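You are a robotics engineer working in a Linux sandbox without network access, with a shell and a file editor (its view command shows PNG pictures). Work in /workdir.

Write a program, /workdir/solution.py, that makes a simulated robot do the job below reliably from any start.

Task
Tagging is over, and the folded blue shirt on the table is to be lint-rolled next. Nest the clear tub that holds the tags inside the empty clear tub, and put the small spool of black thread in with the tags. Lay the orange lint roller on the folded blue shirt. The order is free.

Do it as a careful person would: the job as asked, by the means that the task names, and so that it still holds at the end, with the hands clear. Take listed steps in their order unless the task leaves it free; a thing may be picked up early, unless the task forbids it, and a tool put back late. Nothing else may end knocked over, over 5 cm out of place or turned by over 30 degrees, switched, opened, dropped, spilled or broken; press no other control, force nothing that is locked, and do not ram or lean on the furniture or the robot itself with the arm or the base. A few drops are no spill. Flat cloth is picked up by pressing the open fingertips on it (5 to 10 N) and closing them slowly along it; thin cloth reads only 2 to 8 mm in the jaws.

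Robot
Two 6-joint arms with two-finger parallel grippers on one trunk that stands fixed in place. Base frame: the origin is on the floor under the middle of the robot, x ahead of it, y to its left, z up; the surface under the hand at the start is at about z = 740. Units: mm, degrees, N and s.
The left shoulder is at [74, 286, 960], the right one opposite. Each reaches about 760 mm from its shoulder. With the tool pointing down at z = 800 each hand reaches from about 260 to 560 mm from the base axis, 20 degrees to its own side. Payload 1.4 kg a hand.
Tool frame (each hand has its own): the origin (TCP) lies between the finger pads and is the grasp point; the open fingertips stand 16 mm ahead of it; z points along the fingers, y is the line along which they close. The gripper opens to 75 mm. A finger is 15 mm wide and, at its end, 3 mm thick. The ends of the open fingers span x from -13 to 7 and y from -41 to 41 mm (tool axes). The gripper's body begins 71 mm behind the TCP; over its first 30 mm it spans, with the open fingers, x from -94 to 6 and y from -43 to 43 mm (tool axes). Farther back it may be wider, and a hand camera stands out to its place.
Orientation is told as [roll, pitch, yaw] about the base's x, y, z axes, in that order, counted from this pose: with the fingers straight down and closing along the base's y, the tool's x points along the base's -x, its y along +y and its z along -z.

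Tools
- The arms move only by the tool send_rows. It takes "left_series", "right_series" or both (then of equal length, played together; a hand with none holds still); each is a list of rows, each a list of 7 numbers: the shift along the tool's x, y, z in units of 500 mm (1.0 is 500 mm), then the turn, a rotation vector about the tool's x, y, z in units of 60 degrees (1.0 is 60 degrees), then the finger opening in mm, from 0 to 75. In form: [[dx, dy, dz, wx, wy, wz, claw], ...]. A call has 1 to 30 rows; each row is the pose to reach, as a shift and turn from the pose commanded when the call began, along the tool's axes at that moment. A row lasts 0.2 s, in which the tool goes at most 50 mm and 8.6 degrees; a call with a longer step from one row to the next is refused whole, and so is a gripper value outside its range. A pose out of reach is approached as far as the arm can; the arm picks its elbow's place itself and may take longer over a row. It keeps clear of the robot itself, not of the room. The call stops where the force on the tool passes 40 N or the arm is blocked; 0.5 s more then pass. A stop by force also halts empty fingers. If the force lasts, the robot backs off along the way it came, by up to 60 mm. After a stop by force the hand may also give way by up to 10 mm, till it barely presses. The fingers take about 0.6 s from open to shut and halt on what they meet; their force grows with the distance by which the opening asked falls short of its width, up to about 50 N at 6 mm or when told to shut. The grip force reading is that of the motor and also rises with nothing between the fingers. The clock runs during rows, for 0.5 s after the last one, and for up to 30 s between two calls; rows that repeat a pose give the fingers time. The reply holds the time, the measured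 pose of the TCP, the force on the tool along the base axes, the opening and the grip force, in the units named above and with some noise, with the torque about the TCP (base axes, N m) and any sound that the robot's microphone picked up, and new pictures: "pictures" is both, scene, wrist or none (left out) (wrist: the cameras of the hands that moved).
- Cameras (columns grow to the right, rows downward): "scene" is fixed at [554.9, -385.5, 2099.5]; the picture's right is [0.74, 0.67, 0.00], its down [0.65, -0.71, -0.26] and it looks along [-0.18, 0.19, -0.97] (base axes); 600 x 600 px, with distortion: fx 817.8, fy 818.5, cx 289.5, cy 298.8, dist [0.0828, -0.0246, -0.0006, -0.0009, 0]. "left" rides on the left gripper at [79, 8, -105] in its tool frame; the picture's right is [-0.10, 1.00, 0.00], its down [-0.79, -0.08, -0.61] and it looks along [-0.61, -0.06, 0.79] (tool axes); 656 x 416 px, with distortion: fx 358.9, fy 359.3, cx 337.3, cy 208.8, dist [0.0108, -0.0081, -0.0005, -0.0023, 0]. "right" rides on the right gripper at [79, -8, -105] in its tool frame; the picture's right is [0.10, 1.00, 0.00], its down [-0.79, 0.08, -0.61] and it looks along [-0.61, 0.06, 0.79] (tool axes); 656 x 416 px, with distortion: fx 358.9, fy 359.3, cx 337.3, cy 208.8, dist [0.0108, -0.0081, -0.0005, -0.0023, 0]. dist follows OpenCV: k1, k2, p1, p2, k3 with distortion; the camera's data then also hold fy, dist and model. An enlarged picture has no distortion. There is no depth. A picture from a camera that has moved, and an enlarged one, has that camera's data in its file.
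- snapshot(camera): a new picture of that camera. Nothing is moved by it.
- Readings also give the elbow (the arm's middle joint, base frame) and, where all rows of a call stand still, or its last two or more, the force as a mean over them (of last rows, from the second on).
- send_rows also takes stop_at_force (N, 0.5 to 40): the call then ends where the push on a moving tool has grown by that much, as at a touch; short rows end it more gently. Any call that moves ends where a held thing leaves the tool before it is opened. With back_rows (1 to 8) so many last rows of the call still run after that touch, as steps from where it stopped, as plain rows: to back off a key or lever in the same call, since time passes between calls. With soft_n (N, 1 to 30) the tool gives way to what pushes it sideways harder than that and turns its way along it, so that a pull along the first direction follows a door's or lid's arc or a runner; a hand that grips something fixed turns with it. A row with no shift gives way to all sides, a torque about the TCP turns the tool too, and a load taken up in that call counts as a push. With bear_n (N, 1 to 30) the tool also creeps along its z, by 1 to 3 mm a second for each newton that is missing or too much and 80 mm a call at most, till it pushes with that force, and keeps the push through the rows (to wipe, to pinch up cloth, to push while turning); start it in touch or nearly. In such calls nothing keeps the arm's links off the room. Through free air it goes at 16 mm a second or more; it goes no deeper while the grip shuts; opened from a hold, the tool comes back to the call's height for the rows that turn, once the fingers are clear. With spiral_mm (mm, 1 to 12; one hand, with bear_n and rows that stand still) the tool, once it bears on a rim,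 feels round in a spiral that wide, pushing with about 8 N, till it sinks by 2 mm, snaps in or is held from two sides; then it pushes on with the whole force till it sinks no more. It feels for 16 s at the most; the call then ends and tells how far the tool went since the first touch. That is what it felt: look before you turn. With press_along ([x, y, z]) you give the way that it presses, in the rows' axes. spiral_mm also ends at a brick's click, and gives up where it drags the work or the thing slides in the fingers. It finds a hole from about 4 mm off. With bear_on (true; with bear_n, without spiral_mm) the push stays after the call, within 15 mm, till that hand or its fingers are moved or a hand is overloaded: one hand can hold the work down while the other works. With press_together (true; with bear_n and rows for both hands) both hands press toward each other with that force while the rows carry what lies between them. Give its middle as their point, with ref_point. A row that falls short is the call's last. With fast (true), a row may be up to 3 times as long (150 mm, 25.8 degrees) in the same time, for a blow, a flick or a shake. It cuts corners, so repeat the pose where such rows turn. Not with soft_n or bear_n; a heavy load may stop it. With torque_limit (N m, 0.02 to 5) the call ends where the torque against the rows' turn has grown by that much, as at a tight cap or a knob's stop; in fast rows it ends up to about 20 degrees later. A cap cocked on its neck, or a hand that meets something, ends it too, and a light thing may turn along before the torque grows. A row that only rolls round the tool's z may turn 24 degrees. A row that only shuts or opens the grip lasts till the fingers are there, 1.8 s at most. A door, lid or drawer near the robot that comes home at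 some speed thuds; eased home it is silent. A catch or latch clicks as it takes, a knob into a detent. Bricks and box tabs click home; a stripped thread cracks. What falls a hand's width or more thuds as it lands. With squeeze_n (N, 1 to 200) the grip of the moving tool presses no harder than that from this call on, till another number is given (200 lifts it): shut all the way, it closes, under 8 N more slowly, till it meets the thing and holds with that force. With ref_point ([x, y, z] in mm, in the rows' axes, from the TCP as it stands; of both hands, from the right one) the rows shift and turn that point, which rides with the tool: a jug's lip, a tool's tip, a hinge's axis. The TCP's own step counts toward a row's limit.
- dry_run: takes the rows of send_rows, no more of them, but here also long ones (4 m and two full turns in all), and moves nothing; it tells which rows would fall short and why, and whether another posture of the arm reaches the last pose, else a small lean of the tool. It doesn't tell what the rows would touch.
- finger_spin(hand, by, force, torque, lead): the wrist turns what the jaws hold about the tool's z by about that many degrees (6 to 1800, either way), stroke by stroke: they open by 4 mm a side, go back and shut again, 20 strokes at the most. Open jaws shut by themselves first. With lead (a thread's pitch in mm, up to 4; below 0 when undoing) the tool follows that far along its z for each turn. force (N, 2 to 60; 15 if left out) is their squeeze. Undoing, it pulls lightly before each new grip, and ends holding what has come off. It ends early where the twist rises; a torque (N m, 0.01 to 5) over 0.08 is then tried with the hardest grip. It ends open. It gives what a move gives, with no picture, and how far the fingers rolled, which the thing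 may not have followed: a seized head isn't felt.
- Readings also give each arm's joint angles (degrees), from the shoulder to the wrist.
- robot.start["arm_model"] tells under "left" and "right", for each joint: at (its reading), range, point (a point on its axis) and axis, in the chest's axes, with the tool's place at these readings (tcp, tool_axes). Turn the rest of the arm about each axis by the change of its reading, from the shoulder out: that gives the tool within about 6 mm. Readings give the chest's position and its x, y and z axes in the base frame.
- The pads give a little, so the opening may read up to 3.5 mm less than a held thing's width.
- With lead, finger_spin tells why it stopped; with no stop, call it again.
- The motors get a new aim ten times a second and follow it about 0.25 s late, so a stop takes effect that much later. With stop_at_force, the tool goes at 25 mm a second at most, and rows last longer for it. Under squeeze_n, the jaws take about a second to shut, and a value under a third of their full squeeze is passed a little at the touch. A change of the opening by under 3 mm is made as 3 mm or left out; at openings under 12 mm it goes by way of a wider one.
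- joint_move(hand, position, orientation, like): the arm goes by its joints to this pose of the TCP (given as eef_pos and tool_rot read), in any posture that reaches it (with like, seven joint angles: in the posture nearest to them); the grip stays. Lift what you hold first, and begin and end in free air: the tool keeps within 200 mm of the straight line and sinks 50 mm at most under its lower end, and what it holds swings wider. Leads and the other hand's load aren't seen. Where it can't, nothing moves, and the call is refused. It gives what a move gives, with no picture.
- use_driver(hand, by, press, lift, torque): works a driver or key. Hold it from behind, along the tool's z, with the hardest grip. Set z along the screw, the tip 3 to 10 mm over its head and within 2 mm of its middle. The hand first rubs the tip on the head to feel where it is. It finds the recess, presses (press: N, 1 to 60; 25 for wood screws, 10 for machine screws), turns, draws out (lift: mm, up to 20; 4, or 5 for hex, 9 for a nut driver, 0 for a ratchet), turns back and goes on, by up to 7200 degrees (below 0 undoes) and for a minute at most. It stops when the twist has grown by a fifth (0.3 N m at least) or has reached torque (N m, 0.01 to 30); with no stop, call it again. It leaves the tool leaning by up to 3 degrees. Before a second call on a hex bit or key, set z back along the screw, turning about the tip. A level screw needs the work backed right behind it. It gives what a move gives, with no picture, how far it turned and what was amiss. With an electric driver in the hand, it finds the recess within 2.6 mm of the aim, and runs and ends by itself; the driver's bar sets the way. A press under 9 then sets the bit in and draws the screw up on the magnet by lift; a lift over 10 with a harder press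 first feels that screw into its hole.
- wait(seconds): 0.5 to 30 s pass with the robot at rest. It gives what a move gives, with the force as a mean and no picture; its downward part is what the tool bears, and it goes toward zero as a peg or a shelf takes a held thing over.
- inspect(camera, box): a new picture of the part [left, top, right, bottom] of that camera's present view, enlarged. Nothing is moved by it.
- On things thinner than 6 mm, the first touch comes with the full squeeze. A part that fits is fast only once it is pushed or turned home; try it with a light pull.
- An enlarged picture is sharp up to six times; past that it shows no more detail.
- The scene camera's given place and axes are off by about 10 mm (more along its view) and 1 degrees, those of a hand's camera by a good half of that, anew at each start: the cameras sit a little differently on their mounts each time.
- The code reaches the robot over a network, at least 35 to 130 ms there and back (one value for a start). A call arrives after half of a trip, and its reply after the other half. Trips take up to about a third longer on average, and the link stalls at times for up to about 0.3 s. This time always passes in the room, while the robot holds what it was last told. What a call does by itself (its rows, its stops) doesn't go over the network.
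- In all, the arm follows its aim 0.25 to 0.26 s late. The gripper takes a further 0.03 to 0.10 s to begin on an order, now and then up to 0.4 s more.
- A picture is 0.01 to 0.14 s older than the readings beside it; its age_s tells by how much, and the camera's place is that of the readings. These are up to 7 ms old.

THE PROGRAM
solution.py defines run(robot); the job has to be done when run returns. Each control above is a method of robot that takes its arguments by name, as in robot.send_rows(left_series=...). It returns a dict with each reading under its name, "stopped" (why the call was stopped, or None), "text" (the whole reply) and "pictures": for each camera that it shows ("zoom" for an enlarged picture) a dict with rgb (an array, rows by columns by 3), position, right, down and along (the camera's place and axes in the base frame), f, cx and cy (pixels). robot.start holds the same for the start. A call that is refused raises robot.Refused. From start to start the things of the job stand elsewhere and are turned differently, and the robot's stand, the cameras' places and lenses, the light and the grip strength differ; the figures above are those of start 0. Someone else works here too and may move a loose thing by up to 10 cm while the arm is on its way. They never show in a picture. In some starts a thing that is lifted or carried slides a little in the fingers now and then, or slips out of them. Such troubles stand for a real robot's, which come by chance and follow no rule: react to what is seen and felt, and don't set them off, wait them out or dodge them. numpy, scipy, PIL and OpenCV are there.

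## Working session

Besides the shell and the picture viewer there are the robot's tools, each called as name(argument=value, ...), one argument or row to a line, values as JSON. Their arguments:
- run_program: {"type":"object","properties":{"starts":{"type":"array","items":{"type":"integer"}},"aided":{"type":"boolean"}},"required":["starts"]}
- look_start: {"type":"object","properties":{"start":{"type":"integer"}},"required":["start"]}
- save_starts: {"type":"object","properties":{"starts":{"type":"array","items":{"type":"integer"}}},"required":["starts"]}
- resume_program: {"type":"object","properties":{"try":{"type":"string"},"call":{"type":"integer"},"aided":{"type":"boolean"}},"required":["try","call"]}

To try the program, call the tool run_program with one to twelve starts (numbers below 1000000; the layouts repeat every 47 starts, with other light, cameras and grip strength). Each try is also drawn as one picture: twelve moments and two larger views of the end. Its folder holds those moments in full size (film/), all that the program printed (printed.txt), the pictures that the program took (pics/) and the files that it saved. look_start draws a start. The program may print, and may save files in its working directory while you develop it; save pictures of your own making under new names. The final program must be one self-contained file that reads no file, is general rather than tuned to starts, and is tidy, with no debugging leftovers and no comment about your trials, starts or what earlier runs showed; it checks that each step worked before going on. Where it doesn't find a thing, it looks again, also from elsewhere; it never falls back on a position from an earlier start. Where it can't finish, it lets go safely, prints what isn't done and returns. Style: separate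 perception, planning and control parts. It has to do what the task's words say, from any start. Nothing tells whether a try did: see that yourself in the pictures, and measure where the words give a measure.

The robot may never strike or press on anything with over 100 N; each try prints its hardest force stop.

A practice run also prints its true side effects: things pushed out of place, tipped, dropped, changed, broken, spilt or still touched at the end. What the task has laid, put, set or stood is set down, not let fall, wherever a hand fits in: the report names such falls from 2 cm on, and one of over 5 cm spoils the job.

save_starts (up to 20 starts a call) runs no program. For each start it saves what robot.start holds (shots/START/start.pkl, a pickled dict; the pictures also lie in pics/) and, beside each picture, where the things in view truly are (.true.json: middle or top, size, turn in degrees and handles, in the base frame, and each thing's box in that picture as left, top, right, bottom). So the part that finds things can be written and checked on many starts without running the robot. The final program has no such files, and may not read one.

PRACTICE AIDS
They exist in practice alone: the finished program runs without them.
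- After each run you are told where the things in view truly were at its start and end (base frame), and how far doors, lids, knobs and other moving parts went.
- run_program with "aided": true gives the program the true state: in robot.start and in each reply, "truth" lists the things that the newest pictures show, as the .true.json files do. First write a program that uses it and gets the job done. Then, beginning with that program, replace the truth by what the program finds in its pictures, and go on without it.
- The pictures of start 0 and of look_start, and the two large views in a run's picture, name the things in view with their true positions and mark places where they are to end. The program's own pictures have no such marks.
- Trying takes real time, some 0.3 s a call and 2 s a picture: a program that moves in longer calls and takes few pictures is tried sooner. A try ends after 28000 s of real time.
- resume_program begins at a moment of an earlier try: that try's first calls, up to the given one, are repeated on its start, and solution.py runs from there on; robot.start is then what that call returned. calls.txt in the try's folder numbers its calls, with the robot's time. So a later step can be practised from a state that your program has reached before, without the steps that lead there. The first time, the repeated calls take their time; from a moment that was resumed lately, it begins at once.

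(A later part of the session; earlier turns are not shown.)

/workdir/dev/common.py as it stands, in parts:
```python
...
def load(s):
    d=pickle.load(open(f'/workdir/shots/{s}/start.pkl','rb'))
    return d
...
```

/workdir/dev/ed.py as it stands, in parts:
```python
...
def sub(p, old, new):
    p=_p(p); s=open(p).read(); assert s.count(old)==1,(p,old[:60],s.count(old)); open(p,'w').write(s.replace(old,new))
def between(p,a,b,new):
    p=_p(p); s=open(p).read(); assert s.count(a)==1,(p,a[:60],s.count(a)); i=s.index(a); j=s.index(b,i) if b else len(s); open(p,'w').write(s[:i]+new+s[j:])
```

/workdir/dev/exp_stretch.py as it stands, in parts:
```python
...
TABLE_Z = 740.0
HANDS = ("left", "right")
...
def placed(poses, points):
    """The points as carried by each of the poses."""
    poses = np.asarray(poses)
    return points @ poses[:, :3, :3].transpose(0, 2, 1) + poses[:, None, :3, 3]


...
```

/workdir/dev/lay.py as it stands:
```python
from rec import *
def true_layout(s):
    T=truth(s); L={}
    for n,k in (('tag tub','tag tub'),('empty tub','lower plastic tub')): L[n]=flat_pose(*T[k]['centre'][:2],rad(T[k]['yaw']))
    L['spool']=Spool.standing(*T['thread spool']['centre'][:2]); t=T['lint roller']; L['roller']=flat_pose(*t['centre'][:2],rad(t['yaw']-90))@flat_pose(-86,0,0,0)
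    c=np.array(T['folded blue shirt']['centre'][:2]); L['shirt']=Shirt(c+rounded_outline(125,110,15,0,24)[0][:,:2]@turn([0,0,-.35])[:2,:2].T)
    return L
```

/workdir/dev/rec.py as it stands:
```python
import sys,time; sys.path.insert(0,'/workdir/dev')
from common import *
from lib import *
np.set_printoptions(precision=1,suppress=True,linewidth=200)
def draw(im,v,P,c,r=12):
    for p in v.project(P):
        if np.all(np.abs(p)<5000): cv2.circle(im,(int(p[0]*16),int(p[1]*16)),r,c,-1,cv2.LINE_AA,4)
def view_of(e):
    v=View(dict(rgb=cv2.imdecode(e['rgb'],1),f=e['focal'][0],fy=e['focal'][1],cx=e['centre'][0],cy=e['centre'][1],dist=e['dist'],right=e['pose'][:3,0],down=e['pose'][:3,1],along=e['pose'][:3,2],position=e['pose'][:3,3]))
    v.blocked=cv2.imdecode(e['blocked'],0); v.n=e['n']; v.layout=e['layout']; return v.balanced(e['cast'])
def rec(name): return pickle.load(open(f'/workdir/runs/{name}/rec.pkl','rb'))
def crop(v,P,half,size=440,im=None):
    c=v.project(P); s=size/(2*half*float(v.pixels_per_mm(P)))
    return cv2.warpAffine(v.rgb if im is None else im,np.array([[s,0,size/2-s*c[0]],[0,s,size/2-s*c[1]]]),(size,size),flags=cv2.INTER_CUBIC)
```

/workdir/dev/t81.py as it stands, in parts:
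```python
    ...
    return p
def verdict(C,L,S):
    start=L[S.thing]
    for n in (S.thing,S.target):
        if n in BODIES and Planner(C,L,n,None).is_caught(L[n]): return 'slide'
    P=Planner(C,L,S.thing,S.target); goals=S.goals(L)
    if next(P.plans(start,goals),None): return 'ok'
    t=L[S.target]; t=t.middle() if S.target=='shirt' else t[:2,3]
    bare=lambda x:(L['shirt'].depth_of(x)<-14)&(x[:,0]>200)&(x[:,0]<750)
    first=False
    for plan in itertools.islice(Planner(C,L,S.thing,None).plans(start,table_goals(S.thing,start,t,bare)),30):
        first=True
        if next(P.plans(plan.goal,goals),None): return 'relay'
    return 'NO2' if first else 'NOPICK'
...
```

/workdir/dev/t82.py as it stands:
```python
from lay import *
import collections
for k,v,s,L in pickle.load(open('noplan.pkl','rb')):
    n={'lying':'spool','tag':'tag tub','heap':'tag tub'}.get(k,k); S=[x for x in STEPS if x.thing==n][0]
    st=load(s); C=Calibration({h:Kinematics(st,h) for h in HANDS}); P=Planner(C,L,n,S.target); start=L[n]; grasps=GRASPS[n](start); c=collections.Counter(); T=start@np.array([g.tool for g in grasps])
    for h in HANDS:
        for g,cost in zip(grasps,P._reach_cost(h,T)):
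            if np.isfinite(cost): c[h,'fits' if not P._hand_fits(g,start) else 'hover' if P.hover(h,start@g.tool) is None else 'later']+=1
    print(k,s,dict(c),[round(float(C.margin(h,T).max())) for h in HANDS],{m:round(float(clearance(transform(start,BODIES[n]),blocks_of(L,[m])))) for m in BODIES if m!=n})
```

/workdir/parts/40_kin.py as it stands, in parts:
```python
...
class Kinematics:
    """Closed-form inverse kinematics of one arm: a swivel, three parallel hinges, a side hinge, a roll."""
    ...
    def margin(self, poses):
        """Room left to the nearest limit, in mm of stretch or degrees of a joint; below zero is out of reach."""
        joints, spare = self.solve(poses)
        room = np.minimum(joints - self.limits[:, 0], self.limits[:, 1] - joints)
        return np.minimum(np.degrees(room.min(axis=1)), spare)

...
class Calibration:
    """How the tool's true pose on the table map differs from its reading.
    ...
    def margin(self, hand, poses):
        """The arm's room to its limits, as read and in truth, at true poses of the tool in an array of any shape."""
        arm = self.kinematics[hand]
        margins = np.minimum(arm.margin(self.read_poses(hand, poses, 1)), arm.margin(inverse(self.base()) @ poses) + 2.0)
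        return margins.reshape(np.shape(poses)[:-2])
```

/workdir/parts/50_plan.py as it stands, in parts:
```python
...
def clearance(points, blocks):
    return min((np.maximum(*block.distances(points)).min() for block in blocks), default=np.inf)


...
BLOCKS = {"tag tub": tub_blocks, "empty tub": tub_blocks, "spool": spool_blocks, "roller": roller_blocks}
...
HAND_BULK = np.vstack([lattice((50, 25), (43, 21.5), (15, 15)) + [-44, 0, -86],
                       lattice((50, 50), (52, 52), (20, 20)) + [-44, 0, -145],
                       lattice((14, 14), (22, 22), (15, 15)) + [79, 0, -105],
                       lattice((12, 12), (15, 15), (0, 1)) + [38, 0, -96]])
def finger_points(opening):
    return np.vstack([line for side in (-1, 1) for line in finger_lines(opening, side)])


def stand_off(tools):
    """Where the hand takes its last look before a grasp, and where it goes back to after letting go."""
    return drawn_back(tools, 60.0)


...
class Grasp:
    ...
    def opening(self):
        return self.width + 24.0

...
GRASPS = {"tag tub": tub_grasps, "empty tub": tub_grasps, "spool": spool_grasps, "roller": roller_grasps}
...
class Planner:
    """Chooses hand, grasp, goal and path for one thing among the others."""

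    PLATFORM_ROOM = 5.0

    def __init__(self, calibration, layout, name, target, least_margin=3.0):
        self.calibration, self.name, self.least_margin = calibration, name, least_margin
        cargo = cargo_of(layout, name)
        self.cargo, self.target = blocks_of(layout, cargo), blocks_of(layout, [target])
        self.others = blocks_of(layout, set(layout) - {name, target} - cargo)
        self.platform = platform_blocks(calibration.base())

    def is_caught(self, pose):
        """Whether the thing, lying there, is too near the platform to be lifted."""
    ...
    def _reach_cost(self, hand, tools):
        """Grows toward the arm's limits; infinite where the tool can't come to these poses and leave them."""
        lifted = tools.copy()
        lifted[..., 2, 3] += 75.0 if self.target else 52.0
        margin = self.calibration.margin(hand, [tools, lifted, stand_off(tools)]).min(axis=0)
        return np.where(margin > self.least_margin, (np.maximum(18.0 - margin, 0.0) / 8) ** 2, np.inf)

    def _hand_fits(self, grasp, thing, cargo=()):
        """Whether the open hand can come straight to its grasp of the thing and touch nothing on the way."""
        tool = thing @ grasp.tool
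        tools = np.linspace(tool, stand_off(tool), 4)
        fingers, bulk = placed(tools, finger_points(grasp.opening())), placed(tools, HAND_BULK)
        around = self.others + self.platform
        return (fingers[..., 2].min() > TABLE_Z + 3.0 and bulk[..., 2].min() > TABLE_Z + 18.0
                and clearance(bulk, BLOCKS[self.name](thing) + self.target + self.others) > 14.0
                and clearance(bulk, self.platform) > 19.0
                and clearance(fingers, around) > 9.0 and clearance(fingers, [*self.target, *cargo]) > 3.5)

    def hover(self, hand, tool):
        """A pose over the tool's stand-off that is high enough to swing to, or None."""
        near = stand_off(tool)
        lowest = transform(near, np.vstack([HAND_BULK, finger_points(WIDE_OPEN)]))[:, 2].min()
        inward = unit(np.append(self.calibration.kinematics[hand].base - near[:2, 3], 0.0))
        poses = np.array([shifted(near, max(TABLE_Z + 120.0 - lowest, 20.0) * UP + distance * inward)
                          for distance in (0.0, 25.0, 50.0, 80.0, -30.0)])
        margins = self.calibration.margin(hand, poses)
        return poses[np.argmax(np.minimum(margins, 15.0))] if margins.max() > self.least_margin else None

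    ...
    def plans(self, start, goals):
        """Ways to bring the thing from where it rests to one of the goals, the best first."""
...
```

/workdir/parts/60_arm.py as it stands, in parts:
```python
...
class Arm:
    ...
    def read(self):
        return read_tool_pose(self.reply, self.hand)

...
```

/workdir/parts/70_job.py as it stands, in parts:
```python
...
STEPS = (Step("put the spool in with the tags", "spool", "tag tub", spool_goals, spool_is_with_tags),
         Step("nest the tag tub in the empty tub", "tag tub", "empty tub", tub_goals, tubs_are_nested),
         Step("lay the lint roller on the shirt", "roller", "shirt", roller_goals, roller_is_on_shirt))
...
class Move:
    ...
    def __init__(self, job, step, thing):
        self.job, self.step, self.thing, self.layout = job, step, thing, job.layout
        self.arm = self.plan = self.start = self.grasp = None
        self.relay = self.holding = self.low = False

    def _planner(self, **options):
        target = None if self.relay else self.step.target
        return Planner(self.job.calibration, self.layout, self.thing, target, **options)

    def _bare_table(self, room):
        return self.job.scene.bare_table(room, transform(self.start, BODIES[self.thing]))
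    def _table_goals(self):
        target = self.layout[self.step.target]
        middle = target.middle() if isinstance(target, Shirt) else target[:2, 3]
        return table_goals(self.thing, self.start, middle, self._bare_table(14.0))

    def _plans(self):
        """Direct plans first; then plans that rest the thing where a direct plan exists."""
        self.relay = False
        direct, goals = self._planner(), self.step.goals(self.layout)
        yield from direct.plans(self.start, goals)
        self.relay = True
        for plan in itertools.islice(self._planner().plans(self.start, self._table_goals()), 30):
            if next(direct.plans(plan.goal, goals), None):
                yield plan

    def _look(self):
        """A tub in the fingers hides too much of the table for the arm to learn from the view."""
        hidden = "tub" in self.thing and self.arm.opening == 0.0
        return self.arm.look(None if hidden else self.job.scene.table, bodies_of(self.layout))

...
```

View /workdir/runs/022_start35/film.png

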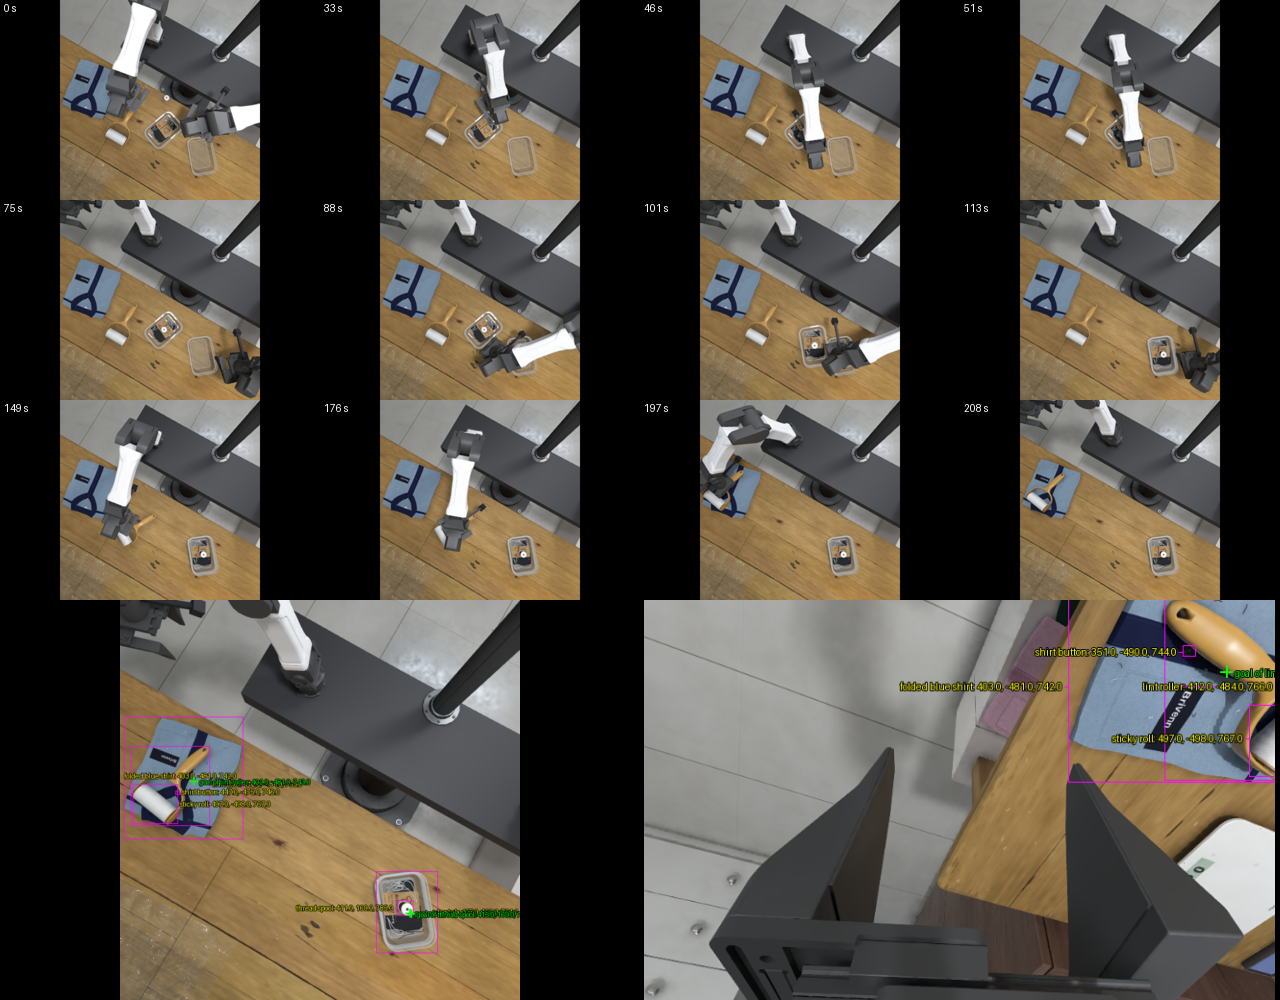

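```bash
cd /workdir; ls runs/022_start35/pics | tr '\n' ' '; cut -c1-150 runs/022_start35/calls.txt | sed -n 75,147p
```

```text
000_left.json 000_left.png 000_right.json 000_right.png 000_scene.json 000_scene.png 003_zoom.json 003_zoom.png 004_zoom.json 004_zoom.png 005_zoom.json 005_zoom.png 006_zoom.json 006_zoom.png 007_zoom.json 007_zoom.png 008_zoom.json 008_zoom.png 009_zoom.json 009_zoom.png 010_zoom.json 010_zoom.png 011_zoom.json 011_zoom.png 016_right.json 016_right.png 021_right.json 021_right.png 029_right.json 029_right.png 035_right.json 035_right.png 045_zoom.json 045_zoom.png 046_zoom.json 046_zoom.png 047_zoom.json 047_zoom.png 048_zoom.json 048_zoom.png 049_zoom.json 049_zoom.png 050_zoom.json 050_zoom.png 051_zoom.json 051_zoom.png 052_zoom.json 052_zoom.png 053_zoom.json 053_zoom.png 058_left.json 058_left.png 063_left.json 063_left.png 067_left.json 067_left.png 076_left.json 076_left.png 082_left.json 082_left.png 085_left.json 085_left.png 090_left.json 090_left.png 096_zoom.json 096_zoom.png 097_zoom.json 097_zoom.png 098_zoom.json 098_zoom.png 099_zoom.json 099_zoom.png 100_zoom.json 100_zoom.png 101_zoom.json 101_zoom.png 102_zoom.json 102_zoom.png 103_zoom.json 103_zoom.png 104_zoom.json 104_zoom.png 109_right.json 109_right.png 113_right.json 113_right.png 118_zoom.json 118_zoom.png 119_zoom.json 119_zoom.png 120_zoom.json 120_zoom.png 121_zoom.json 121_zoom.png 122_zoom.json 122_zoom.png 123_zoom.json 123_zoom.png 124_zoom.json 124_zoom.png 125_zoom.json 125_zoom.png 126_zoom.json 126_zoom.png 131_right.json 131_right.png 135_right.json 135_right.png 145_right.json 145_right.png 158_zoom.json 158_zoom.png 159_zoom.json 159_zoom.png 160_zoom.json 160_zoom.png 161_zoom.json 161_zoom.png 162_zoom.json 162_zoom.png 163_zoom.json 163_zoom.png 164_zoom.json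 164_zoom.png 165_zoom.json 165_zoom.png 166_zoom.json 166_zoom.png 75 107.3 s send_rows
76 109.2 s send_rows
77 110.3 s wait
78 110.3 s snapshot
79 111.3 s send_rows
80 113.0 s send_rows
81 114.0 s send_rows
82 115.6 s joint_move
83 115.7 s inspect
84 115.7 s inspect
85 115.8 s inspect
86 115.8 s inspect
87 115.9 s inspect
88 116.0 s inspect
89 116.0 s inspect
90 116.1 s inspect
91 116.1 s inspect
92 141.1 s joint_move
93 142.3 s wait
94 143.4 s wait
95 143.4 s snapshot
96 144.1 s dry_run
97 145.5 s send_rows
98 146.5 s wait
99 146.6 s snapshot
100 149.3 s send_rows
101 150.2 s send_rows
102 151.9 s joint_move
103 151.9 s inspect
104 152.0 s inspect
105 152.0 s inspect
106 152.1 s inspect
107 152.2 s inspect
108 152.2 s inspect
109 152.3 s inspect
110 152.3 s inspect
111 152.4 s inspect
112 176.2 s joint_move
113 177.3 s wait
114 178.4 s wait
115 178.4 s snapshot
116 179.1 s dry_run
117 180.5 s send_rows
118 181.5 s wait
119 181.6 s snapshot
120 184.5 s send_rows
121 185.7 s send_rows
122 187.0 s send_rows
123 188.0 s send_rows
124 188.9 s send_rows
125 189.9 s send_rows
126 191.3 s send_rows
127 192.3 s wait
128 192.4 s snapshot
129 196.9 s send_rows
130 197.8 s send_rows
131 199.0 s send_rows
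132 200.0 s send_rows
133 201.2 s send_rows
134 202.6 s send_rows
135 203.6 s send_rows
136 205.1 s send_rows
137 206.3 s send_rows
138 207.5 s joint_move
139 207.6 s inspect
140 207.6 s inspect
141 207.7 s inspect
142 207.7 s inspect
143 207.8 s inspect
144 207.9 s inspect
145 207.9 s inspect
146 208.0 s inspect
147 208.0 s inspect
```

```bash
cd /workdir; python3 -c "
import cv2,numpy as np
ims=[cv2.imread(f'runs/022_start35/pics/{n}_right.png') for n in (109,113,131,135)]
cv2.imwrite('view/a.png',np.vstack([np.hstack(ims[:2]),np.hstack(ims[2:])]))"; sed -n '/^def confirm/,/^def [a-z_]*(/p' parts/35_layout.py; sed -n '/^class Roller/,/^class Shirt/p' parts/30_things.py
```

```text
def confirm(view, name, layout):
    """The thing's exact pose if a hand's view shows it about where the layout has it, else None."""
    pose, (kind, least) = layout[name], {"spool": (Spool, 0.55), "roller": (Roller, 0.55)}.get(name, (Tub, 0.8))
    if name == "tag tub" and Tub.is_askew(pose) and "empty tub" in layout:
        fit = Tub.fit_pair(view, [pose], layout["empty tub"], 9.0)[0]
    else:
        fit = kind.fit(view, pose, 12.0)
    note("confirm", name, (inverse(pose) @ fit.pose)[:3, 3], np.degrees(gap_between(pose, fit.pose)[1]), fit.share, fit.in_view)
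    if kind is not Roller:
        least -= 0.12 * is_near(fit.pose, pose, 4.0, 2.0)
        return across_sight(view, name, pose, fit.pose) if fit.share > least and fit.in_view > 0.2 else None
    note("handle", Roller.handle_evidence(view, pose))
    if fit.share > least and fit.in_view > 0.6:
        return shifted(pose, fit.pose[:3, 3] - pose[:3, 3])
    return pose if Roller.frame_shows(view, pose) else None


def tubs_are_nested(layout):
class Roller:
    """As it lies: origin on the table under the middle of the roll; x toward the handle."""

    RADIUS, HALF_ROLL, NECK, MIDDLE = 23.5, 51.5, 81.0, 85.0
    ARCH = np.array([[0, 23.5], [71, 35.0], [84, 37.0], [100, 36.0], [120, 32.0], [140, 25.0], [160, 16.5], [185, 7.0]])
    HANDLE = np.array([[84, 14.5], [90, 12.4], [98, 11.9], [118, 13.2], [146, 14.8], [172, 13.0], [186, 9.5], [192, 4]])
    FORK = np.array([[0, 56.5], [21, 56.5], [34, 55.5], [42, 53.5], [49, 50.5], [55, 46], [60, 40], [68, 25], [71, 8]])
    FEET = np.array([[0.0, -HALF_ROLL, 0.0], [0.0, HALF_ROLL, 0.0], [185.0, 0.0, 0.0]])
    ROLL = make_pose(turn([np.pi / 2, 0.0, 0.0]), (0.0, 0.0, RADIUS))

    @staticmethod
    def on_axis(x, y):
        return np.stack(np.broadcast_arrays(x, y, np.interp(x, *Roller.ARCH.T)), axis=-1)

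    @staticmethod
    def roll_edges(view, pose):
        eye = eye_in(pose @ Roller.ROLL, view)
        edges = cylinder_edges(Roller.RADIUS, -Roller.HALF_ROLL, Roller.HALF_ROLL, eye, 2.0, rims="facing")
        return edges.moved(Roller.ROLL)

    @staticmethod
    def outline_evidence(view, pose, line, lift, unseen):
        """How clearly the colour changes along a line (x, y) of the frame and its mirror image."""
        edges = Edges.join([line_edges(Roller.on_axis(line[:, 0], side * line[:, 1]) + lift * UP, [1.0, side, 0.0], 2.0)
                            for side in (-1, 1)])
        scale = float(view.pixels_per_mm(pose[:3, 3]))
        pixels, normals = project_edges(view, edges, pose)
        cuts = pixels[:, None] + normals[:, None] * scale * np.arange(-4, 4.1)[:, None]
        colours, visible = sample(blur(view.log_rgb, 0.5 * scale), cuts), view.sees(pixels)
        step = np.linalg.norm(colours[:, 2:] - colours[:, :-2], axis=-1).max(axis=1)
        return float(np.minimum(step[visible], 0.3).mean()) if visible.mean() > 0.3 else unseen

    @staticmethod
    def handle_evidence(view, pose):
        return Roller.outline_evidence(view, pose, Roller.HANDLE, 0.0, 0.08)

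    @staticmethod
    def frame_shows(view, pose):
        """Whether handle and fork are where the pose has them; for a close view that misses the roll."""
        return min(Roller.handle_evidence(view, pose), Roller.outline_evidence(view, pose, Roller.FORK[3:], 9.0, 0.3)) > 0.22

    @staticmethod
    def fit(view, pose, span):
        def shape(at):
            return Roller.roll_edges(view, at)

        image = view.paleness()
        pose = settle(view, image, shape, pose, level_shifts(span, 1.5), yaw_turns(6, 2), 1.2, 0.3)
        return fit_edges(view, blur(image, 0.7), shape, pose, ON_TABLE, (3.0, 2.5, 2.0, 1.5), 0.08)

    @staticmethod
    def search(view, grid):
        def roll(x, y):
            return contrast((np.abs(x) < 20) & (np.abs(y) < 48), rounded_distance(x, y, 36, 62, 8) < 0)

        pale = level_layer(view, view.paleness(), grid, TABLE_Z + Roller.RADIUS + 6, 4.6, 5.3)
        fits = []
        for place in match_shape([pale], [roll], grid, 72, rad(np.arange(0, 180, 7.5)), 5, 40):
            fit = Roller.fit(view, flat_pose(*place), 9.0)
            fit.pose = max((fit.pose, fit.pose @ flat_pose(0, 0, np.pi, 0)), key=lambda at: Roller.handle_evidence(view, at))
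            fits.append(fit)
        return fits

    @staticmethod
    def body():
        roll = np.vstack([rounded_outline(*[Roller.RADIUS] * 3, z, 10)[0] for z in np.linspace(-59, 59, 7)])
        frame = [Roller.on_axis(line[:, 0], side * line[:, 1]) + lift * UP
                 for line in (Roller.HANDLE, Roller.FORK) for side in (-1, 1) for lift in (0.0, 10.0)]
        return np.vstack([transform(Roller.ROLL, roll)] + frame)


class Platform:
    """The dark slab that bears the robot's arms, in the base frame. It overhangs the table just higher than a tub."""

    MIDDLE, HALF, BOTTOM, TOP = np.array([41.5, 0.0]), np.array([120.5, 433.0]), 795.0, 860.0

    @staticmethod
    def edges(view, base):
        eye, parts = eye_in(base, view), []
        corners = Platform.MIDDLE + Platform.HALF * [[1, -1], [1, 1], [-1, 1], [-1, -1]]
        for start, end in zip(corners, np.roll(corners, -1, axis=0)):
            outward = np.cross(unit([*(end - start), 0.0]), UP)
            z = Platform.BOTTOM if (eye[:2] - start) @ outward[:2] > 0 else Platform.TOP
            parts.append(line_edges(np.array([[*start, z], [*end, z]]), outward, 6.0))
        return Edges.join(parts)

    @staticmethod
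    def search(view):
        """The robot's base frame as the slab's outline shows it, or None."""
        def shape(at):
            return Platform.edges(view, at)

        def ends(at):
            edges = shape(at)
            return edges.part(np.abs(edges.paler[:, 1]) > 0.5)

        image = blur(view.lightness(), 0.7)
        base = settle(view, image, shape, np.eye(4), lattice((66, 2), (0, 1), (0, 1)), yaw_turns(3, 0.25), 2.0, 0.3)
        base = settle(view, image, ends, base, lattice((0, 1), (70, 1), (0, 1)), yaw_turns(0, 1), 2.0, 0.3)
        fit = fit_edges(view, image, shape, base, ON_TABLE, (4.0, 3.0, 2.0, 2.0), 0.1)
        ends_found = find_edges(view, image, ends(fit.pose), fit.pose, 5.0, 0.1)[-1].sum()
        note("platform", fit.pose[:2, 3], np.degrees(yaw_of(fit.pose)), fit.share, fit.in_view, ends_found)
        return fit.pose if fit.share > 0.3 and ends_found > 12 else None


@dataclass
class Shirt:
```

View /workdir/view/a.png

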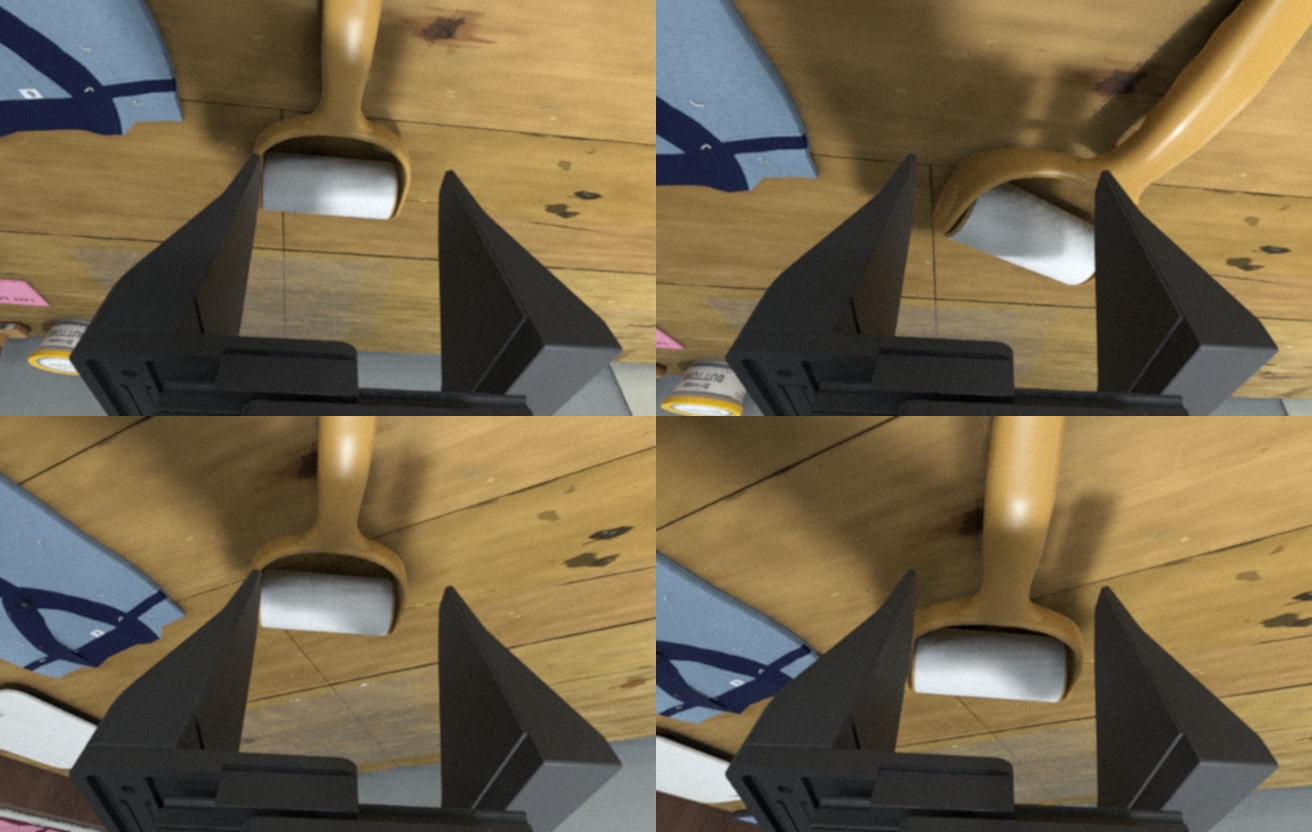

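```bash
cd /workdir/dev; nproc; time python3 t81.py 100 spool roller lying 2>&1 | tail -30; python3 t82.py
```

```text
2
[(('lying', 'NOPICK'), 1), (('lying', 'ok'), 39), (('roller', 'NOPICK'), 4), (('roller', 'ok'), 35), (('roller', 'relay'), 1), (('spool', 'ok'), 40)]
roller NOPICK 16 [ 753. -148.  740.] yaw 97 tilt 0 room 169
roller NOPICK 18 [675. -93. 740.] yaw 63 tilt 0 room 84
lying NOPICK 19 [ 321. -236.  754.] yaw 65 tilt 90 room 5
roller NOPICK 26 [ 720. -132.  740.] yaw 44 tilt 0 room 123
roller NOPICK 38 [ 705. -220.  740.] yaw 10 tilt 0 room 117
roller 16 {('right', 'fits'): 5} [-4, 6] {'tag tub': 221, 'empty tub': 169, 'spool': 336}
roller 18 {('left', 'fits'): 7, ('right', 'fits'): 3} [8, 34] {'tag tub': 84, 'empty tub': 292, 'spool': 363}
lying 19 {('left', 'fits'): 2, ('right', 'fits'): 26} [37, 53] {'tag tub': 5, 'empty tub': 196, 'roller': 221}
roller 26 {} [-70, -23] {'tag tub': 123, 'empty tub': 325, 'spool': 332}
roller 38 {} [-138, -39] {'tag tub': 117, 'empty tub': 223, 'spool': 338}
real	0m50.751s
user	1m38.514s
sys	0m0.278s
```

```bash
cd /workdir; cat parts/28_hand.py; sed -n '/^class Spool/,/^class Roller/p' parts/30_things.py | head -40; cat parts/60_arm.py
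```

```text
# ======================================================================================
# Perception: the hand in its own camera
# ======================================================================================

# A finger, in tool axes: its back as (thickness, z) at x = 7, and the far edge of its pad as (x, z).
FINGER_BACK = np.array([[1.8, 15.0], [2.8, 10.0], [4.2, 3.0], [5.6, -5.0], [8.0, -13.0], [12.0, -23.0],
                        [16.5, -35.0], [20.5, -45.0], [22.7, -51.0], [23.0, -57.0]])
FINGER_PAD = np.array([[5.0, 17.0], [-5.0, 16.7], [-8.5, 15.3], [-18.0, 3.5], [-25.5, -9.0], [-32.0, -20.0],
                       [-37.0, -31.0]])
WIDE_OPEN = 75.0


def finger_lines(gap, side):
    back = np.stack([np.full(len(FINGER_BACK), 7.0), side * (gap / 2 + FINGER_BACK[:, 0]), FINGER_BACK[:, 1]], axis=1)
    pad = np.stack([FINGER_PAD[:, 0], np.full(len(FINGER_PAD), side * gap / 2), FINGER_PAD[:, 1]], axis=1)
    return back, pad


def line_edges(corners, paler, spacing):
    parts = []
    for start, end in zip(corners[:-1], corners[1:]):
        count = max(1, int(round(np.linalg.norm(end - start) / spacing)))
        points = start + (np.arange(count)[:, None] + 0.5) / count * (end - start)
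        parts.append(Edges(points, np.tile(unit(end - start), (count, 1)), np.tile(paler, (count, 1))))
    return Edges.join(parts)


def open_finger_edges():
    parts = []
    for side in (-1, 1):
        back, pad = finger_lines(WIDE_OPEN, side)
        parts += [line_edges(back[:-1], [0.0, side, 0.0], 1.5), line_edges(pad[:-1], [0.0, -side, 0.0], 1.5)]
    return Edges.join(parts)


def find_open_fingers(view, told_tool):
    """Where the tool truly is, for the view's pose, as its open fingers show."""
    edges, image = open_finger_edges(), view.redness()
    along = view.pose[:3, :3]
    poses = poses_around(told_tool, lattice((14, 1.0), (14, 1.0), (22, 2.0)) @ along.T)
    best = poses[np.argmax(edge_evidence(view, image, edges.part(np.s_[::3]), poses, 2.5, 0.5))]
    return fit_edges(view, blur(image, 0.7), lambda _: edges, best, FREE[:, :3], (2.0, 1.5, 1.0, 1.0), 0.12)


def fill_hull(view, mask, points):
    local = transform(inverse(view.pose), points)
    pixels = view.pixels(local[local[:, 2] > 15.0])
    if len(pixels) >= 3:
        cv2.fillConvexPoly(mask, cv2.convexHull(np.rint(pixels).astype(np.int32)), 1)


def block_body(view, points):
    """Marks what a body with these corner points hides."""
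    mask = np.zeros_like(view.blocked)
    fill_hull(view, mask, points)
    view.blocked |= cv2.dilate(mask, disc(5))


def block_fingers(view, tool, gap):
    """Marks what the fingers and the gripper's body hide."""
    mask = np.zeros_like(view.blocked)
    for side in (-1, 1):
        back, pad = finger_lines(gap, side)
        pad = np.vstack([pad, [[-60.0, side * gap / 2, -60.0]]])
        for top, bottom in ((18.0, -5.1), (4.0, -23.1), (-8.0, -61.0)):
            part = np.vstack([back, pad, back * [1, 0, 1] + [0, side * gap / 2, 0]])
            fill_hull(view, mask, transform(tool, part[(part[:, 2] <= top) & (part[:, 2] >= bottom)]))
    body = [(x, y, z) for x in (7.0, -90.0) for y in (-gap / 2 - 24, gap / 2 + 24) for z in (-58.0, -80.0)]
    fill_hull(view, mask, transform(tool, body))
    fill_hull(view, mask, transform(tool, [(x, y, z) for x in (7.0, -90.0) for y in (-45, 45) for z in (-58.0, -80.0)]))
    view.blocked |= cv2.dilate(mask, disc(5))

class Spool:
    """Origin in its middle; z along its axis."""

    RADIUS, HALF, FLANGE, THREAD, HOLE = 14.0, 21.2, 4.5, 12.4, 3.4

    @staticmethod
    def standing(x, y, floor=TABLE_Z):
        return flat_pose(x, y, 0.0, floor + Spool.HALF)

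    @staticmethod
    def lying(x, y, yaw, floor=TABLE_Z):
        return flat_pose(x, y, yaw, floor + Spool.RADIUS) @ make_pose(turn([0.0, np.pi / 2, 0.0]))

    @staticmethod
    def stands(pose):
        return abs(pose[2, 2]) > 0.7

    @staticmethod
    def edges(view, pose):
        eye, inner = eye_in(pose, view), Spool.HALF - Spool.FLANGE
        parts = [cylinder_edges(Spool.RADIUS, low, high, eye, 1.8)
                 for low, high in ((inner, Spool.HALF), (-Spool.HALF, -inner))]
        parts.append(cylinder_edges(Spool.THREAD, -inner, inner, eye, 2.5, False, "none"))
        if abs(unit(eye)[2]) > 0.5:
            parts.append(ring_edges((Spool.HOLE,) * 3 + (np.sign(eye[2]) * Spool.HALF,), 14, False))
        edges = Edges.join(parts)
        return edges.part(Spool.shows(edges.points, eye))

    @staticmethod
    def shows(points, eye):
        """Which of these points on the spool it doesn't hide itself."""
        sight = points[:, None] + np.arange(1.0, 60.0, 0.7)[:, None] * unit(eye - points)[:, None]
        radial, axial = np.hypot(sight[..., 0], sight[..., 1]), np.abs(sight[..., 2])
        widths = np.where(axial > Spool.HALF - Spool.FLANGE, Spool.RADIUS - 0.1, Spool.THREAD - 0.3)
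        return ~((axial < Spool.HALF - 0.1) & (radial < widths)).any(axis=1)

    @staticmethod
    def colour_share(view, pose):
        """How much of the flanges is an even white in the picture, and how much of the thread is far darker."""
        def paleness(rings, facing):


# ======================================================================================
# Control: one arm with its gripper and camera
# ======================================================================================

class Trouble(Exception):
    """A step can't go on as it was planned."""


class Arm:
    """Moves the tool to true poses on the table map, and takes located pictures."""

    FRICTION_LAG = rad([0.15, 0.65, 0.4, 0.3, 0.28, 0.3])
    CREEP = rad(5.0)        # per second: how fast the elbow takes up a change in its error

    def __init__(self, robot, hand, calibration):
        self.robot, self.hand, self.calibration = robot, hand, calibration
        self.kinematics = calibration.kinematics[hand]
        self.side = 1.0 if hand == "left" else -1.0
        self.reply = robot.start
        self.commanded = self.read()
        self.opening, self.parked = WIDE_OPEN, False
        self.told_mount = inverse(View(robot.start["pictures"][hand]).read_pose) @ self.read()
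        self.mount_shifts, self.reads, self.cameras, self.cast = [], [], [], None

    def read(self):
        return read_tool_pose(self.reply, self.hand)

    def pose(self):
        return self.calibration.true_pose(self.hand, self.read())

    def gap(self):
        return self.reply[self.hand + "_finger_gap"]

    def mount(self):
        """The tool's pose in the camera's axes."""
        return shifted(self.told_mount, np.median(self.mount_shifts, axis=0) if self.mount_shifts else 0.0)

    def is_calibrated(self):
        return self.hand in self.calibration.seen

    def _swing(self, read):
        angles = Rotation.from_matrix(read[:3, :3] @ FINGERS_DOWN).as_euler("xyz", degrees=True)
        try:
            self.reply = self.robot.joint_move(hand=self.hand, position=read[:3, 3].tolist(),
                                               orientation=angles.tolist(), like=self.kinematics.readings(read))
        except self.robot.Refused as refusal:
            note("refused", read[:3, 3], str(refusal))
            return False
        self.commanded, self.parked = self.read() if self.reply["stopped"] else read, False
        return not self.reply["stopped"]

    def _swing_to_reading(self, read):
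        """Goes by the joints, through free air; where the robot finds no direct way, by way of a middle pose."""
        middle = tool_pose(np.array([330.0, self.side * 300.0, 970.0]))
        if not (self._swing(read) or (self._swing(middle) and self._swing(read))):
            raise Trouble(f"the {self.hand} arm finds no way to its next pose")

    def swing_to(self, pose):
        """Swings there, and gives the elbow the time that it may need to creep into place."""
        reads = np.array([self.read(), self.calibration.read_poses(self.hand, pose)[0]])
        self._swing_to_reading(reads[1])
        self.reply = self.robot.wait(seconds=0.5 + float(np.ptp(self.kinematics.elbow_turns(reads, 30.0))) / self.CREEP)

    def park(self):
        """Takes the hand to the robot's side, out of the scene camera's way."""
        if not self.parked:
            self._swing_to_reading(tool_pose(np.array([160.0, self.side * 570.0, 990.0]), self.side * rad(70)))
            self.parked = True

    def _rows(self, commands):
        steps = inverse(self.commanded) @ np.array(commands)
        rows = [[*(step[:3, 3] / 500.0), *(turn_vector(step[:3, :3]) / rad(60)), self.opening] for step in steps]
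        return {self.hand + "_series": np.array(rows).tolist()}

    def _send(self, commands, **options):
        for first in range(0, len(commands), 30):
            part = commands[first:first + 30]
            self.reply = self.robot.send_rows(**self._rows(part), **options)
            if self.reply["stopped"] or "out of reach" in self.reply["text"]:
                self.commanded = self.read()
                note(self.reply["text"][-400:])
                raise Trouble(f"the {self.hand} arm stopped: {self.reply['stopped'] or 'out of reach'}")
            self.commanded = part[-1]

    def can_follow(self, waypoints):
        text = self.robot.dry_run(**self._rows(self.calibration.read_poses(self.hand, waypoints)))["text"]
        if "fall short" in text: note(text)
        return "fall short" not in text

    def _path(self, waypoints, step):
        """Readings for the rows along straight legs: `step` mm apart, and closer where the elbow has to creep."""
        path = [self.read()]
        for waypoint in self.calibration.read_poses(self.hand, waypoints):
            path += legs(path[-1], self.kinematics.within_reach(waypoint), step, rad(0.25 * step))
        turns = self.kinematics.elbow_turns(np.array(path), self.calibration.lengthenings(self.hand, np.array(path)))
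        counts = 1 + (np.abs(np.diff(turns)) / (0.2 * self.CREEP)).astype(int)
        return path[:1] + [blend(a, b, (k + 1) / count) for a, b, count in zip(path, path[1:], counts) for k in range(count)]

    def follow(self, waypoints, step):
        """Goes along straight legs, leading each joint by what its friction holds it back."""
        path = self._path(waypoints, step)
        joints, jacobians = self.kinematics.solve([self.commanded] + path)[0], self.kinematics.jacobians(np.array(path))
        lead, commands = joints[0] - joints[1], [self.commanded]
        for pose, jacobian, way in zip(path[1:], jacobians[1:], np.sign(np.diff(joints[1:], axis=0))):
            lead = way * np.clip(way * lead, self.FRICTION_LAG, 2.5 * self.FRICTION_LAG)
            commands += legs(commands[-1], self.kinematics.within_reach(stepped(pose, jacobian @ lead)), 48.0, rad(8.2))
        self._send(commands[1:] + commands[-1:])

    def move_to(self, pose, step, within):
        """Goes straight to the pose and corrects what is left over."""
        for _ in range(3):
            self.follow([pose], step)
            distance, angle = gap_between(self.pose(), pose)
            note("  move", step_between(pose, self.pose())[:3], np.degrees(angle))
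            if distance < within and angle < rad(0.6 * within):
                break

    def lower(self, depth):
        """Goes straight down by that much, or till the hand or its load touches something."""
        self._send(legs(self.commanded, raised(self.commanded, -depth), 5.0, 1.0), stop_at_force=12.0)

    def set_fingers(self, opening, **options):
        self.opening = opening
        self._send([self.commanded], **options)

    def place(self, view, reply, table, hidden):
        """Gives a view, taken at the readings of `reply`, its true pose; where the table shows, the arm learns from it.

        `hidden` holds the points of the bodies that cover the table. Without a `table` nothing is learnt.
        """
        read, gap = view.read_pose @ self.told_mount, reply[self.hand + "_finger_gap"]
        if gap > WIDE_OPEN - 0.5 and len(self.mount_shifts) < 7:
            fit = find_open_fingers(view, read)
            if fit.share > 0.75:
                self.mount_shifts.append((inverse(view.pose) @ fit.pose)[:3, 3] - self.told_mount[:3, 3])
        view.pose = self.calibration.true_pose(self.hand, read) @ inverse(self.mount())
        block_fingers(view, view.pose @ self.mount(), gap)
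        cast = colour_cast(view) if self.cast is None else self.cast
        view.balanced(cast)
        guess = view.pose  # dev
        if table is not None and table.locate(view, self.is_calibrated(), hidden) and self.mount_shifts:
            self.reads, self.cameras, self.cast = self.reads + [read], self.cameras + [view.pose], cast
            self.calibration.learn(self.hand, np.array(self.reads), np.array(self.cameras) @ self.mount())
        seen = view.pose  # dev
        view.pose = self.calibration.true_pose(self.hand, read) @ inverse(self.mount())
        note("look", self.hand, getattr(view, "agreement", None), step_between(guess @ self.mount(), seen @ self.mount())[:3], np.degrees(gap_between(guess, seen)[1]), "left", gap_between(view.pose @ self.mount(), seen @ self.mount())[0], len(self.mount_shifts), view=view, seen=seen)
        return view

    def look(self, table, hidden):
        """A picture from the hand, once that has come to rest."""
        self.reply = self.robot.wait(seconds=0.5)
        return self.place(View(self.robot.snapshot(camera=self.hand)["pictures"][self.hand]), self.reply, table, hidden)
```

```bash
cd /workdir/dev; cat > t83.py <<'E'
from lay import *
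for k,v,s,L in pickle.load(open('noplan.pkl','rb')):
    n={'lying':'spool','tag':'tag tub','heap':'tag tub'}.get(k,k); S=[x for x in STEPS if x.thing==n][0]
    st=load(s); C=Calibration({h:Kinematics(st,h) for h in HANDS}); P=Planner(C,L,n,S.target); start=L[n]; grasps=GRASPS[n](start); T=start@np.array([g.tool for g in grasps])
    for h in HANDS:
        c=0
        for g,cost in zip(grasps,P._reach_cost(h,T)):
            if np.isfinite(cost) and c<6:
                c+=1
                tool=start@g.tool; tools=np.linspace(tool,stand_off(tool),4); fingers,bulk=placed(tools,finger_points(g.opening())),placed(tools,HAND_BULK)
                print(k,s,h,'w',g.width,'tilt %.0f'%np.degrees(np.arccos(-tool[2,2])),'fz %.0f bz %.0f'%(fingers[...,2].min()-740,bulk[...,2].min()-740),'bulk %.0f'%clearance(bulk,BLOCKS[n](start)+P.target+P.others),'fing %.0f %.0f'%(clearance(fingers,P.others+P.platform),clearance(fingers,P.target)), 'margin %.0f'%C.margin(h,tool[None])[0] if 0 else '')
E
python3 t83.py
```

```text
roller 16 right w 26.0 tilt 56 fz 4 bz 39 bulk 10 fing 150 inf 
roller 16 right w 26.0 tilt 62 fz -2 bz 22 bulk -21 fing 166 inf 
roller 16 right w 26.0 tilt 58 fz -2 bz 30 bulk -10 fing 157 inf 
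roller 16 right w 26.0 tilt 55 fz 0 bz 36 bulk 11 fing 125 inf 
roller 16 right w 26.0 tilt 56 fz 1 bz 24 bulk -5 fing 130 inf 
roller 18 left w 26.0 tilt 56 fz 4 bz 39 bulk 10 fing 102 inf 
roller 18 left w 26.0 tilt 56 fz 2 bz 37 bulk 9 fing 111 inf 
roller 18 left w 26.0 tilt 56 fz 2 bz 37 bulk 24 fing 142 inf 
roller 18 left w 26.0 tilt 58 fz -2 bz 30 bulk -10 fing 103 inf 
roller 18 left w 26.0 tilt 56 fz -1 bz 34 bulk 9 fing 120 inf 
roller 18 left w 26.0 tilt 56 fz -1 bz 34 bulk 26 fing 151 inf 
roller 18 right w 5.0 tilt 40 fz 23 bz 48 bulk -2 fing 53 inf 
roller 18 right w 5.0 tilt 48 fz 23 bz 29 bulk -6 fing 51 inf 
roller 18 right w 5.0 tilt 48 fz 23 bz 29 bulk -3 fing 52 inf 
lying 19 left w 28.0 tilt 40 fz 4 bz 29 bulk -5 fing 125 -5 
lying 19 left w 42.4 tilt 40 fz 4 bz 29 bulk 43 fing 56 4 
lying 19 right w 28.0 tilt 40 fz 4 bz 29 bulk 41 fing 78 1 
lying 19 right w 28.0 tilt 32 fz 4 bz 48 bulk 40 fing 84 -1 
lying 19 right w 28.0 tilt 24 fz 4 bz 66 bulk 39 fing 91 -4 
lying 19 right w 28.0 tilt 16 fz 4 bz 83 bulk 37 fing 98 -5 
lying 19 right w 28.0 tilt 8 fz 4 bz 91 bulk 40 fing 106 -6 
lying 19 right w 28.0 tilt 0 fz 4 bz 92 bulk 41 fing 114 -5 
```

```bash
cd /workdir/dev; cat > e1.py <<'E'
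from ed import *
sub('50_plan','''    """Chooses hand, grasp, goal and path for one thing among the others."""
''','''    """Chooses hand, grasp, goal and path for one thing among the others.

    `least_margin` is how far the arm stays from its limits; `room` scales the gaps that the hand keeps at a grasp.
    """
''')
sub('50_plan','''least_margin=3.0):
        self.calibration, self.name, self.least_margin = calibration, name, least_margin
''','''least_margin=3.0, room=1.0):
        self.calibration, self.name, self.least_margin, self.room = calibration, name, least_margin, room
''')
between('50_plan','''        around = self.others + self.platform
''','''    def hover(''','''        gaps = ((fingers[..., 2].min() - TABLE_Z, 3.0), (bulk[..., 2].min() - TABLE_Z, 18.0),
                (clearance(bulk, BLOCKS[self.name](thing) + self.target + self.others), 14.0),
                (clearance(fingers, self.others + self.platform), 9.0),
                (clearance(fingers, [*self.target, *cargo]), 3.5))
        return all(gap > least * self.room for gap, least in gaps) and clearance(bulk, self.platform) > 19.0

''')
sub('70_job','''        self.relay = self.holding = self.low = False

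    def _planner(self, **options):
        target = None if self.relay else self.step.target
        return Planner(self.job.calibration, self.layout, self.thing, target, **options)
''','''        self.relay = self.holding = self.low = False
        self.room = 1.0

    def _planner(self, **options):
        target = None if self.relay else self.step.target
        return Planner(self.job.calibration, self.layout, self.thing, target, room=self.room, **options)
''')
between('70_job','''        """Direct plans first; then plans''','''    def _look(self):''','''        """Direct plans first, then plans that rest the thing where a direct plan exists; then both with less room."""
        for room in (1.0, 0.35):
            self.room, self.relay = room, False
            direct, goals = self._planner(), self.step.goals(self.layout)
            yield from direct.plans(self.start, goals)
            self.relay = True
            for plan in itertools.islice(self._planner().plans(self.start, self._table_goals()), 30):
                if next(direct.plans(plan.goal, goals), None):
                    yield plan

''')
E
cat ed.py; python3 e1.py; sed -n '/def _hand_fits/,/def hover/p' ../parts/50_plan.py; sed -n '/def _plans/,/def _look/p' ../parts/70_job.py | head -20
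```

```text
import os; os.chdir('/workdir/parts')
def _p(p): return p if p.endswith('.py') else p+'.py'
def sub(p, old, new):
    p=_p(p); s=open(p).read(); assert s.count(old)==1,(p,old[:60],s.count(old)); open(p,'w').write(s.replace(old,new))
def between(p,a,b,new):
    p=_p(p); s=open(p).read(); assert s.count(a)==1,(p,a[:60],s.count(a)); i=s.index(a); j=s.index(b,i) if b else len(s); open(p,'w').write(s[:i]+new+s[j:])
    def _hand_fits(self, grasp, thing, cargo=()):
        """Whether the open hand can come straight to its grasp of the thing and touch nothing on the way."""
        tool = thing @ grasp.tool
        tools = np.linspace(tool, stand_off(tool), 4)
        fingers, bulk = placed(tools, finger_points(grasp.opening())), placed(tools, HAND_BULK)
        gaps = ((fingers[..., 2].min() - TABLE_Z, 3.0), (bulk[..., 2].min() - TABLE_Z, 18.0),
                (clearance(bulk, BLOCKS[self.name](thing) + self.target + self.others), 14.0),
                (clearance(fingers, self.others + self.platform), 9.0),
                (clearance(fingers, [*self.target, *cargo]), 3.5))
        return all(gap > least * self.room for gap, least in gaps) and clearance(bulk, self.platform) > 19.0

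    def hover(self, hand, tool):
    def _plans(self):
        """Direct plans first, then plans that rest the thing where a direct plan exists; then both with less room."""
        for room in (1.0, 0.35):
            self.room, self.relay = room, False
            direct, goals = self._planner(), self.step.goals(self.layout)
            yield from direct.plans(self.start, goals)
            self.relay = True
            for plan in itertools.islice(self._planner().plans(self.start, self._table_goals()), 30):
                if next(direct.plans(plan.goal, goals), None):
                    yield plan

    def _look(self):
    def _plans(self):
        planner, home = self._planner(), self.job.homes.setdefault(self.thing, self.start)
        return planner.plans(self.start, nearby_goals(self.thing, home, planner.platform, self._bare_table(0.0)))

    def _transport(self):
        """The thing lags in the fingers, so the last bit is slid by sight."""
        self.holding = False
        self.arm.follow(self.plan.path, 10.0)
```

```bash
cd /workdir/dev; python3 - <<'E'
s=open('t81.py').read()
s=s.replace("def verdict(C,L,S):\n","def verdict(C,L,S):\n    v=verdict1(C,L,S,1.0)\n    if v[0]!='N': return v\n    v=verdict1(C,L,S,0.35)\n    return v if v[0]=='N' else 'tight '+v\ndef verdict1(C,L,S,room):\n")
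s=s.replace("Planner(C,L,S.thing,S.target)","Planner(C,L,S.thing,S.target,room=room)").replace("Planner(C,L,S.thing,None).plans","Planner(C,L,S.thing,None,room=room).plans")
open('t81.py','w').write(s)
E
for k in 100 200 300; do python3 t81.py $k spool roller lying 2>&1 | tail -12; done
```

```text
[(('lying', 'ok'), 39), (('lying', 'tight ok'), 1), (('roller', 'NOPICK'), 2), (('roller', 'ok'), 35), (('roller', 'relay'), 1), (('roller', 'tight ok'), 1), (('roller', 'tight relay'), 1), (('spool', 'ok'), 40)]
roller NOPICK 26 [ 720. -132.  740.] yaw 44 tilt 0 room 123
roller NOPICK 38 [ 705. -220.  740.] yaw 10 tilt 0 room 117
[(('lying', 'ok'), 40), (('roller', 'NOPICK'), 1), (('roller', 'ok'), 38), (('roller', 'tight ok'), 1), (('spool', 'ok'), 37), (('spool', 'relay'), 3)]
roller NOPICK 38 [ 707. -187.  740.] yaw 21 tilt 0 room 111
[(('lying', 'ok'), 40), (('roller', 'NOPICK'), 1), (('roller', 'ok'), 37), (('roller', 'tight ok'), 2), (('spool', 'ok'), 38), (('spool', 'relay'), 1), (('spool', 'tight ok'), 1)]
roller NOPICK 38 [ 653. -225.  740.] yaw 14 tilt 0 room 62
```

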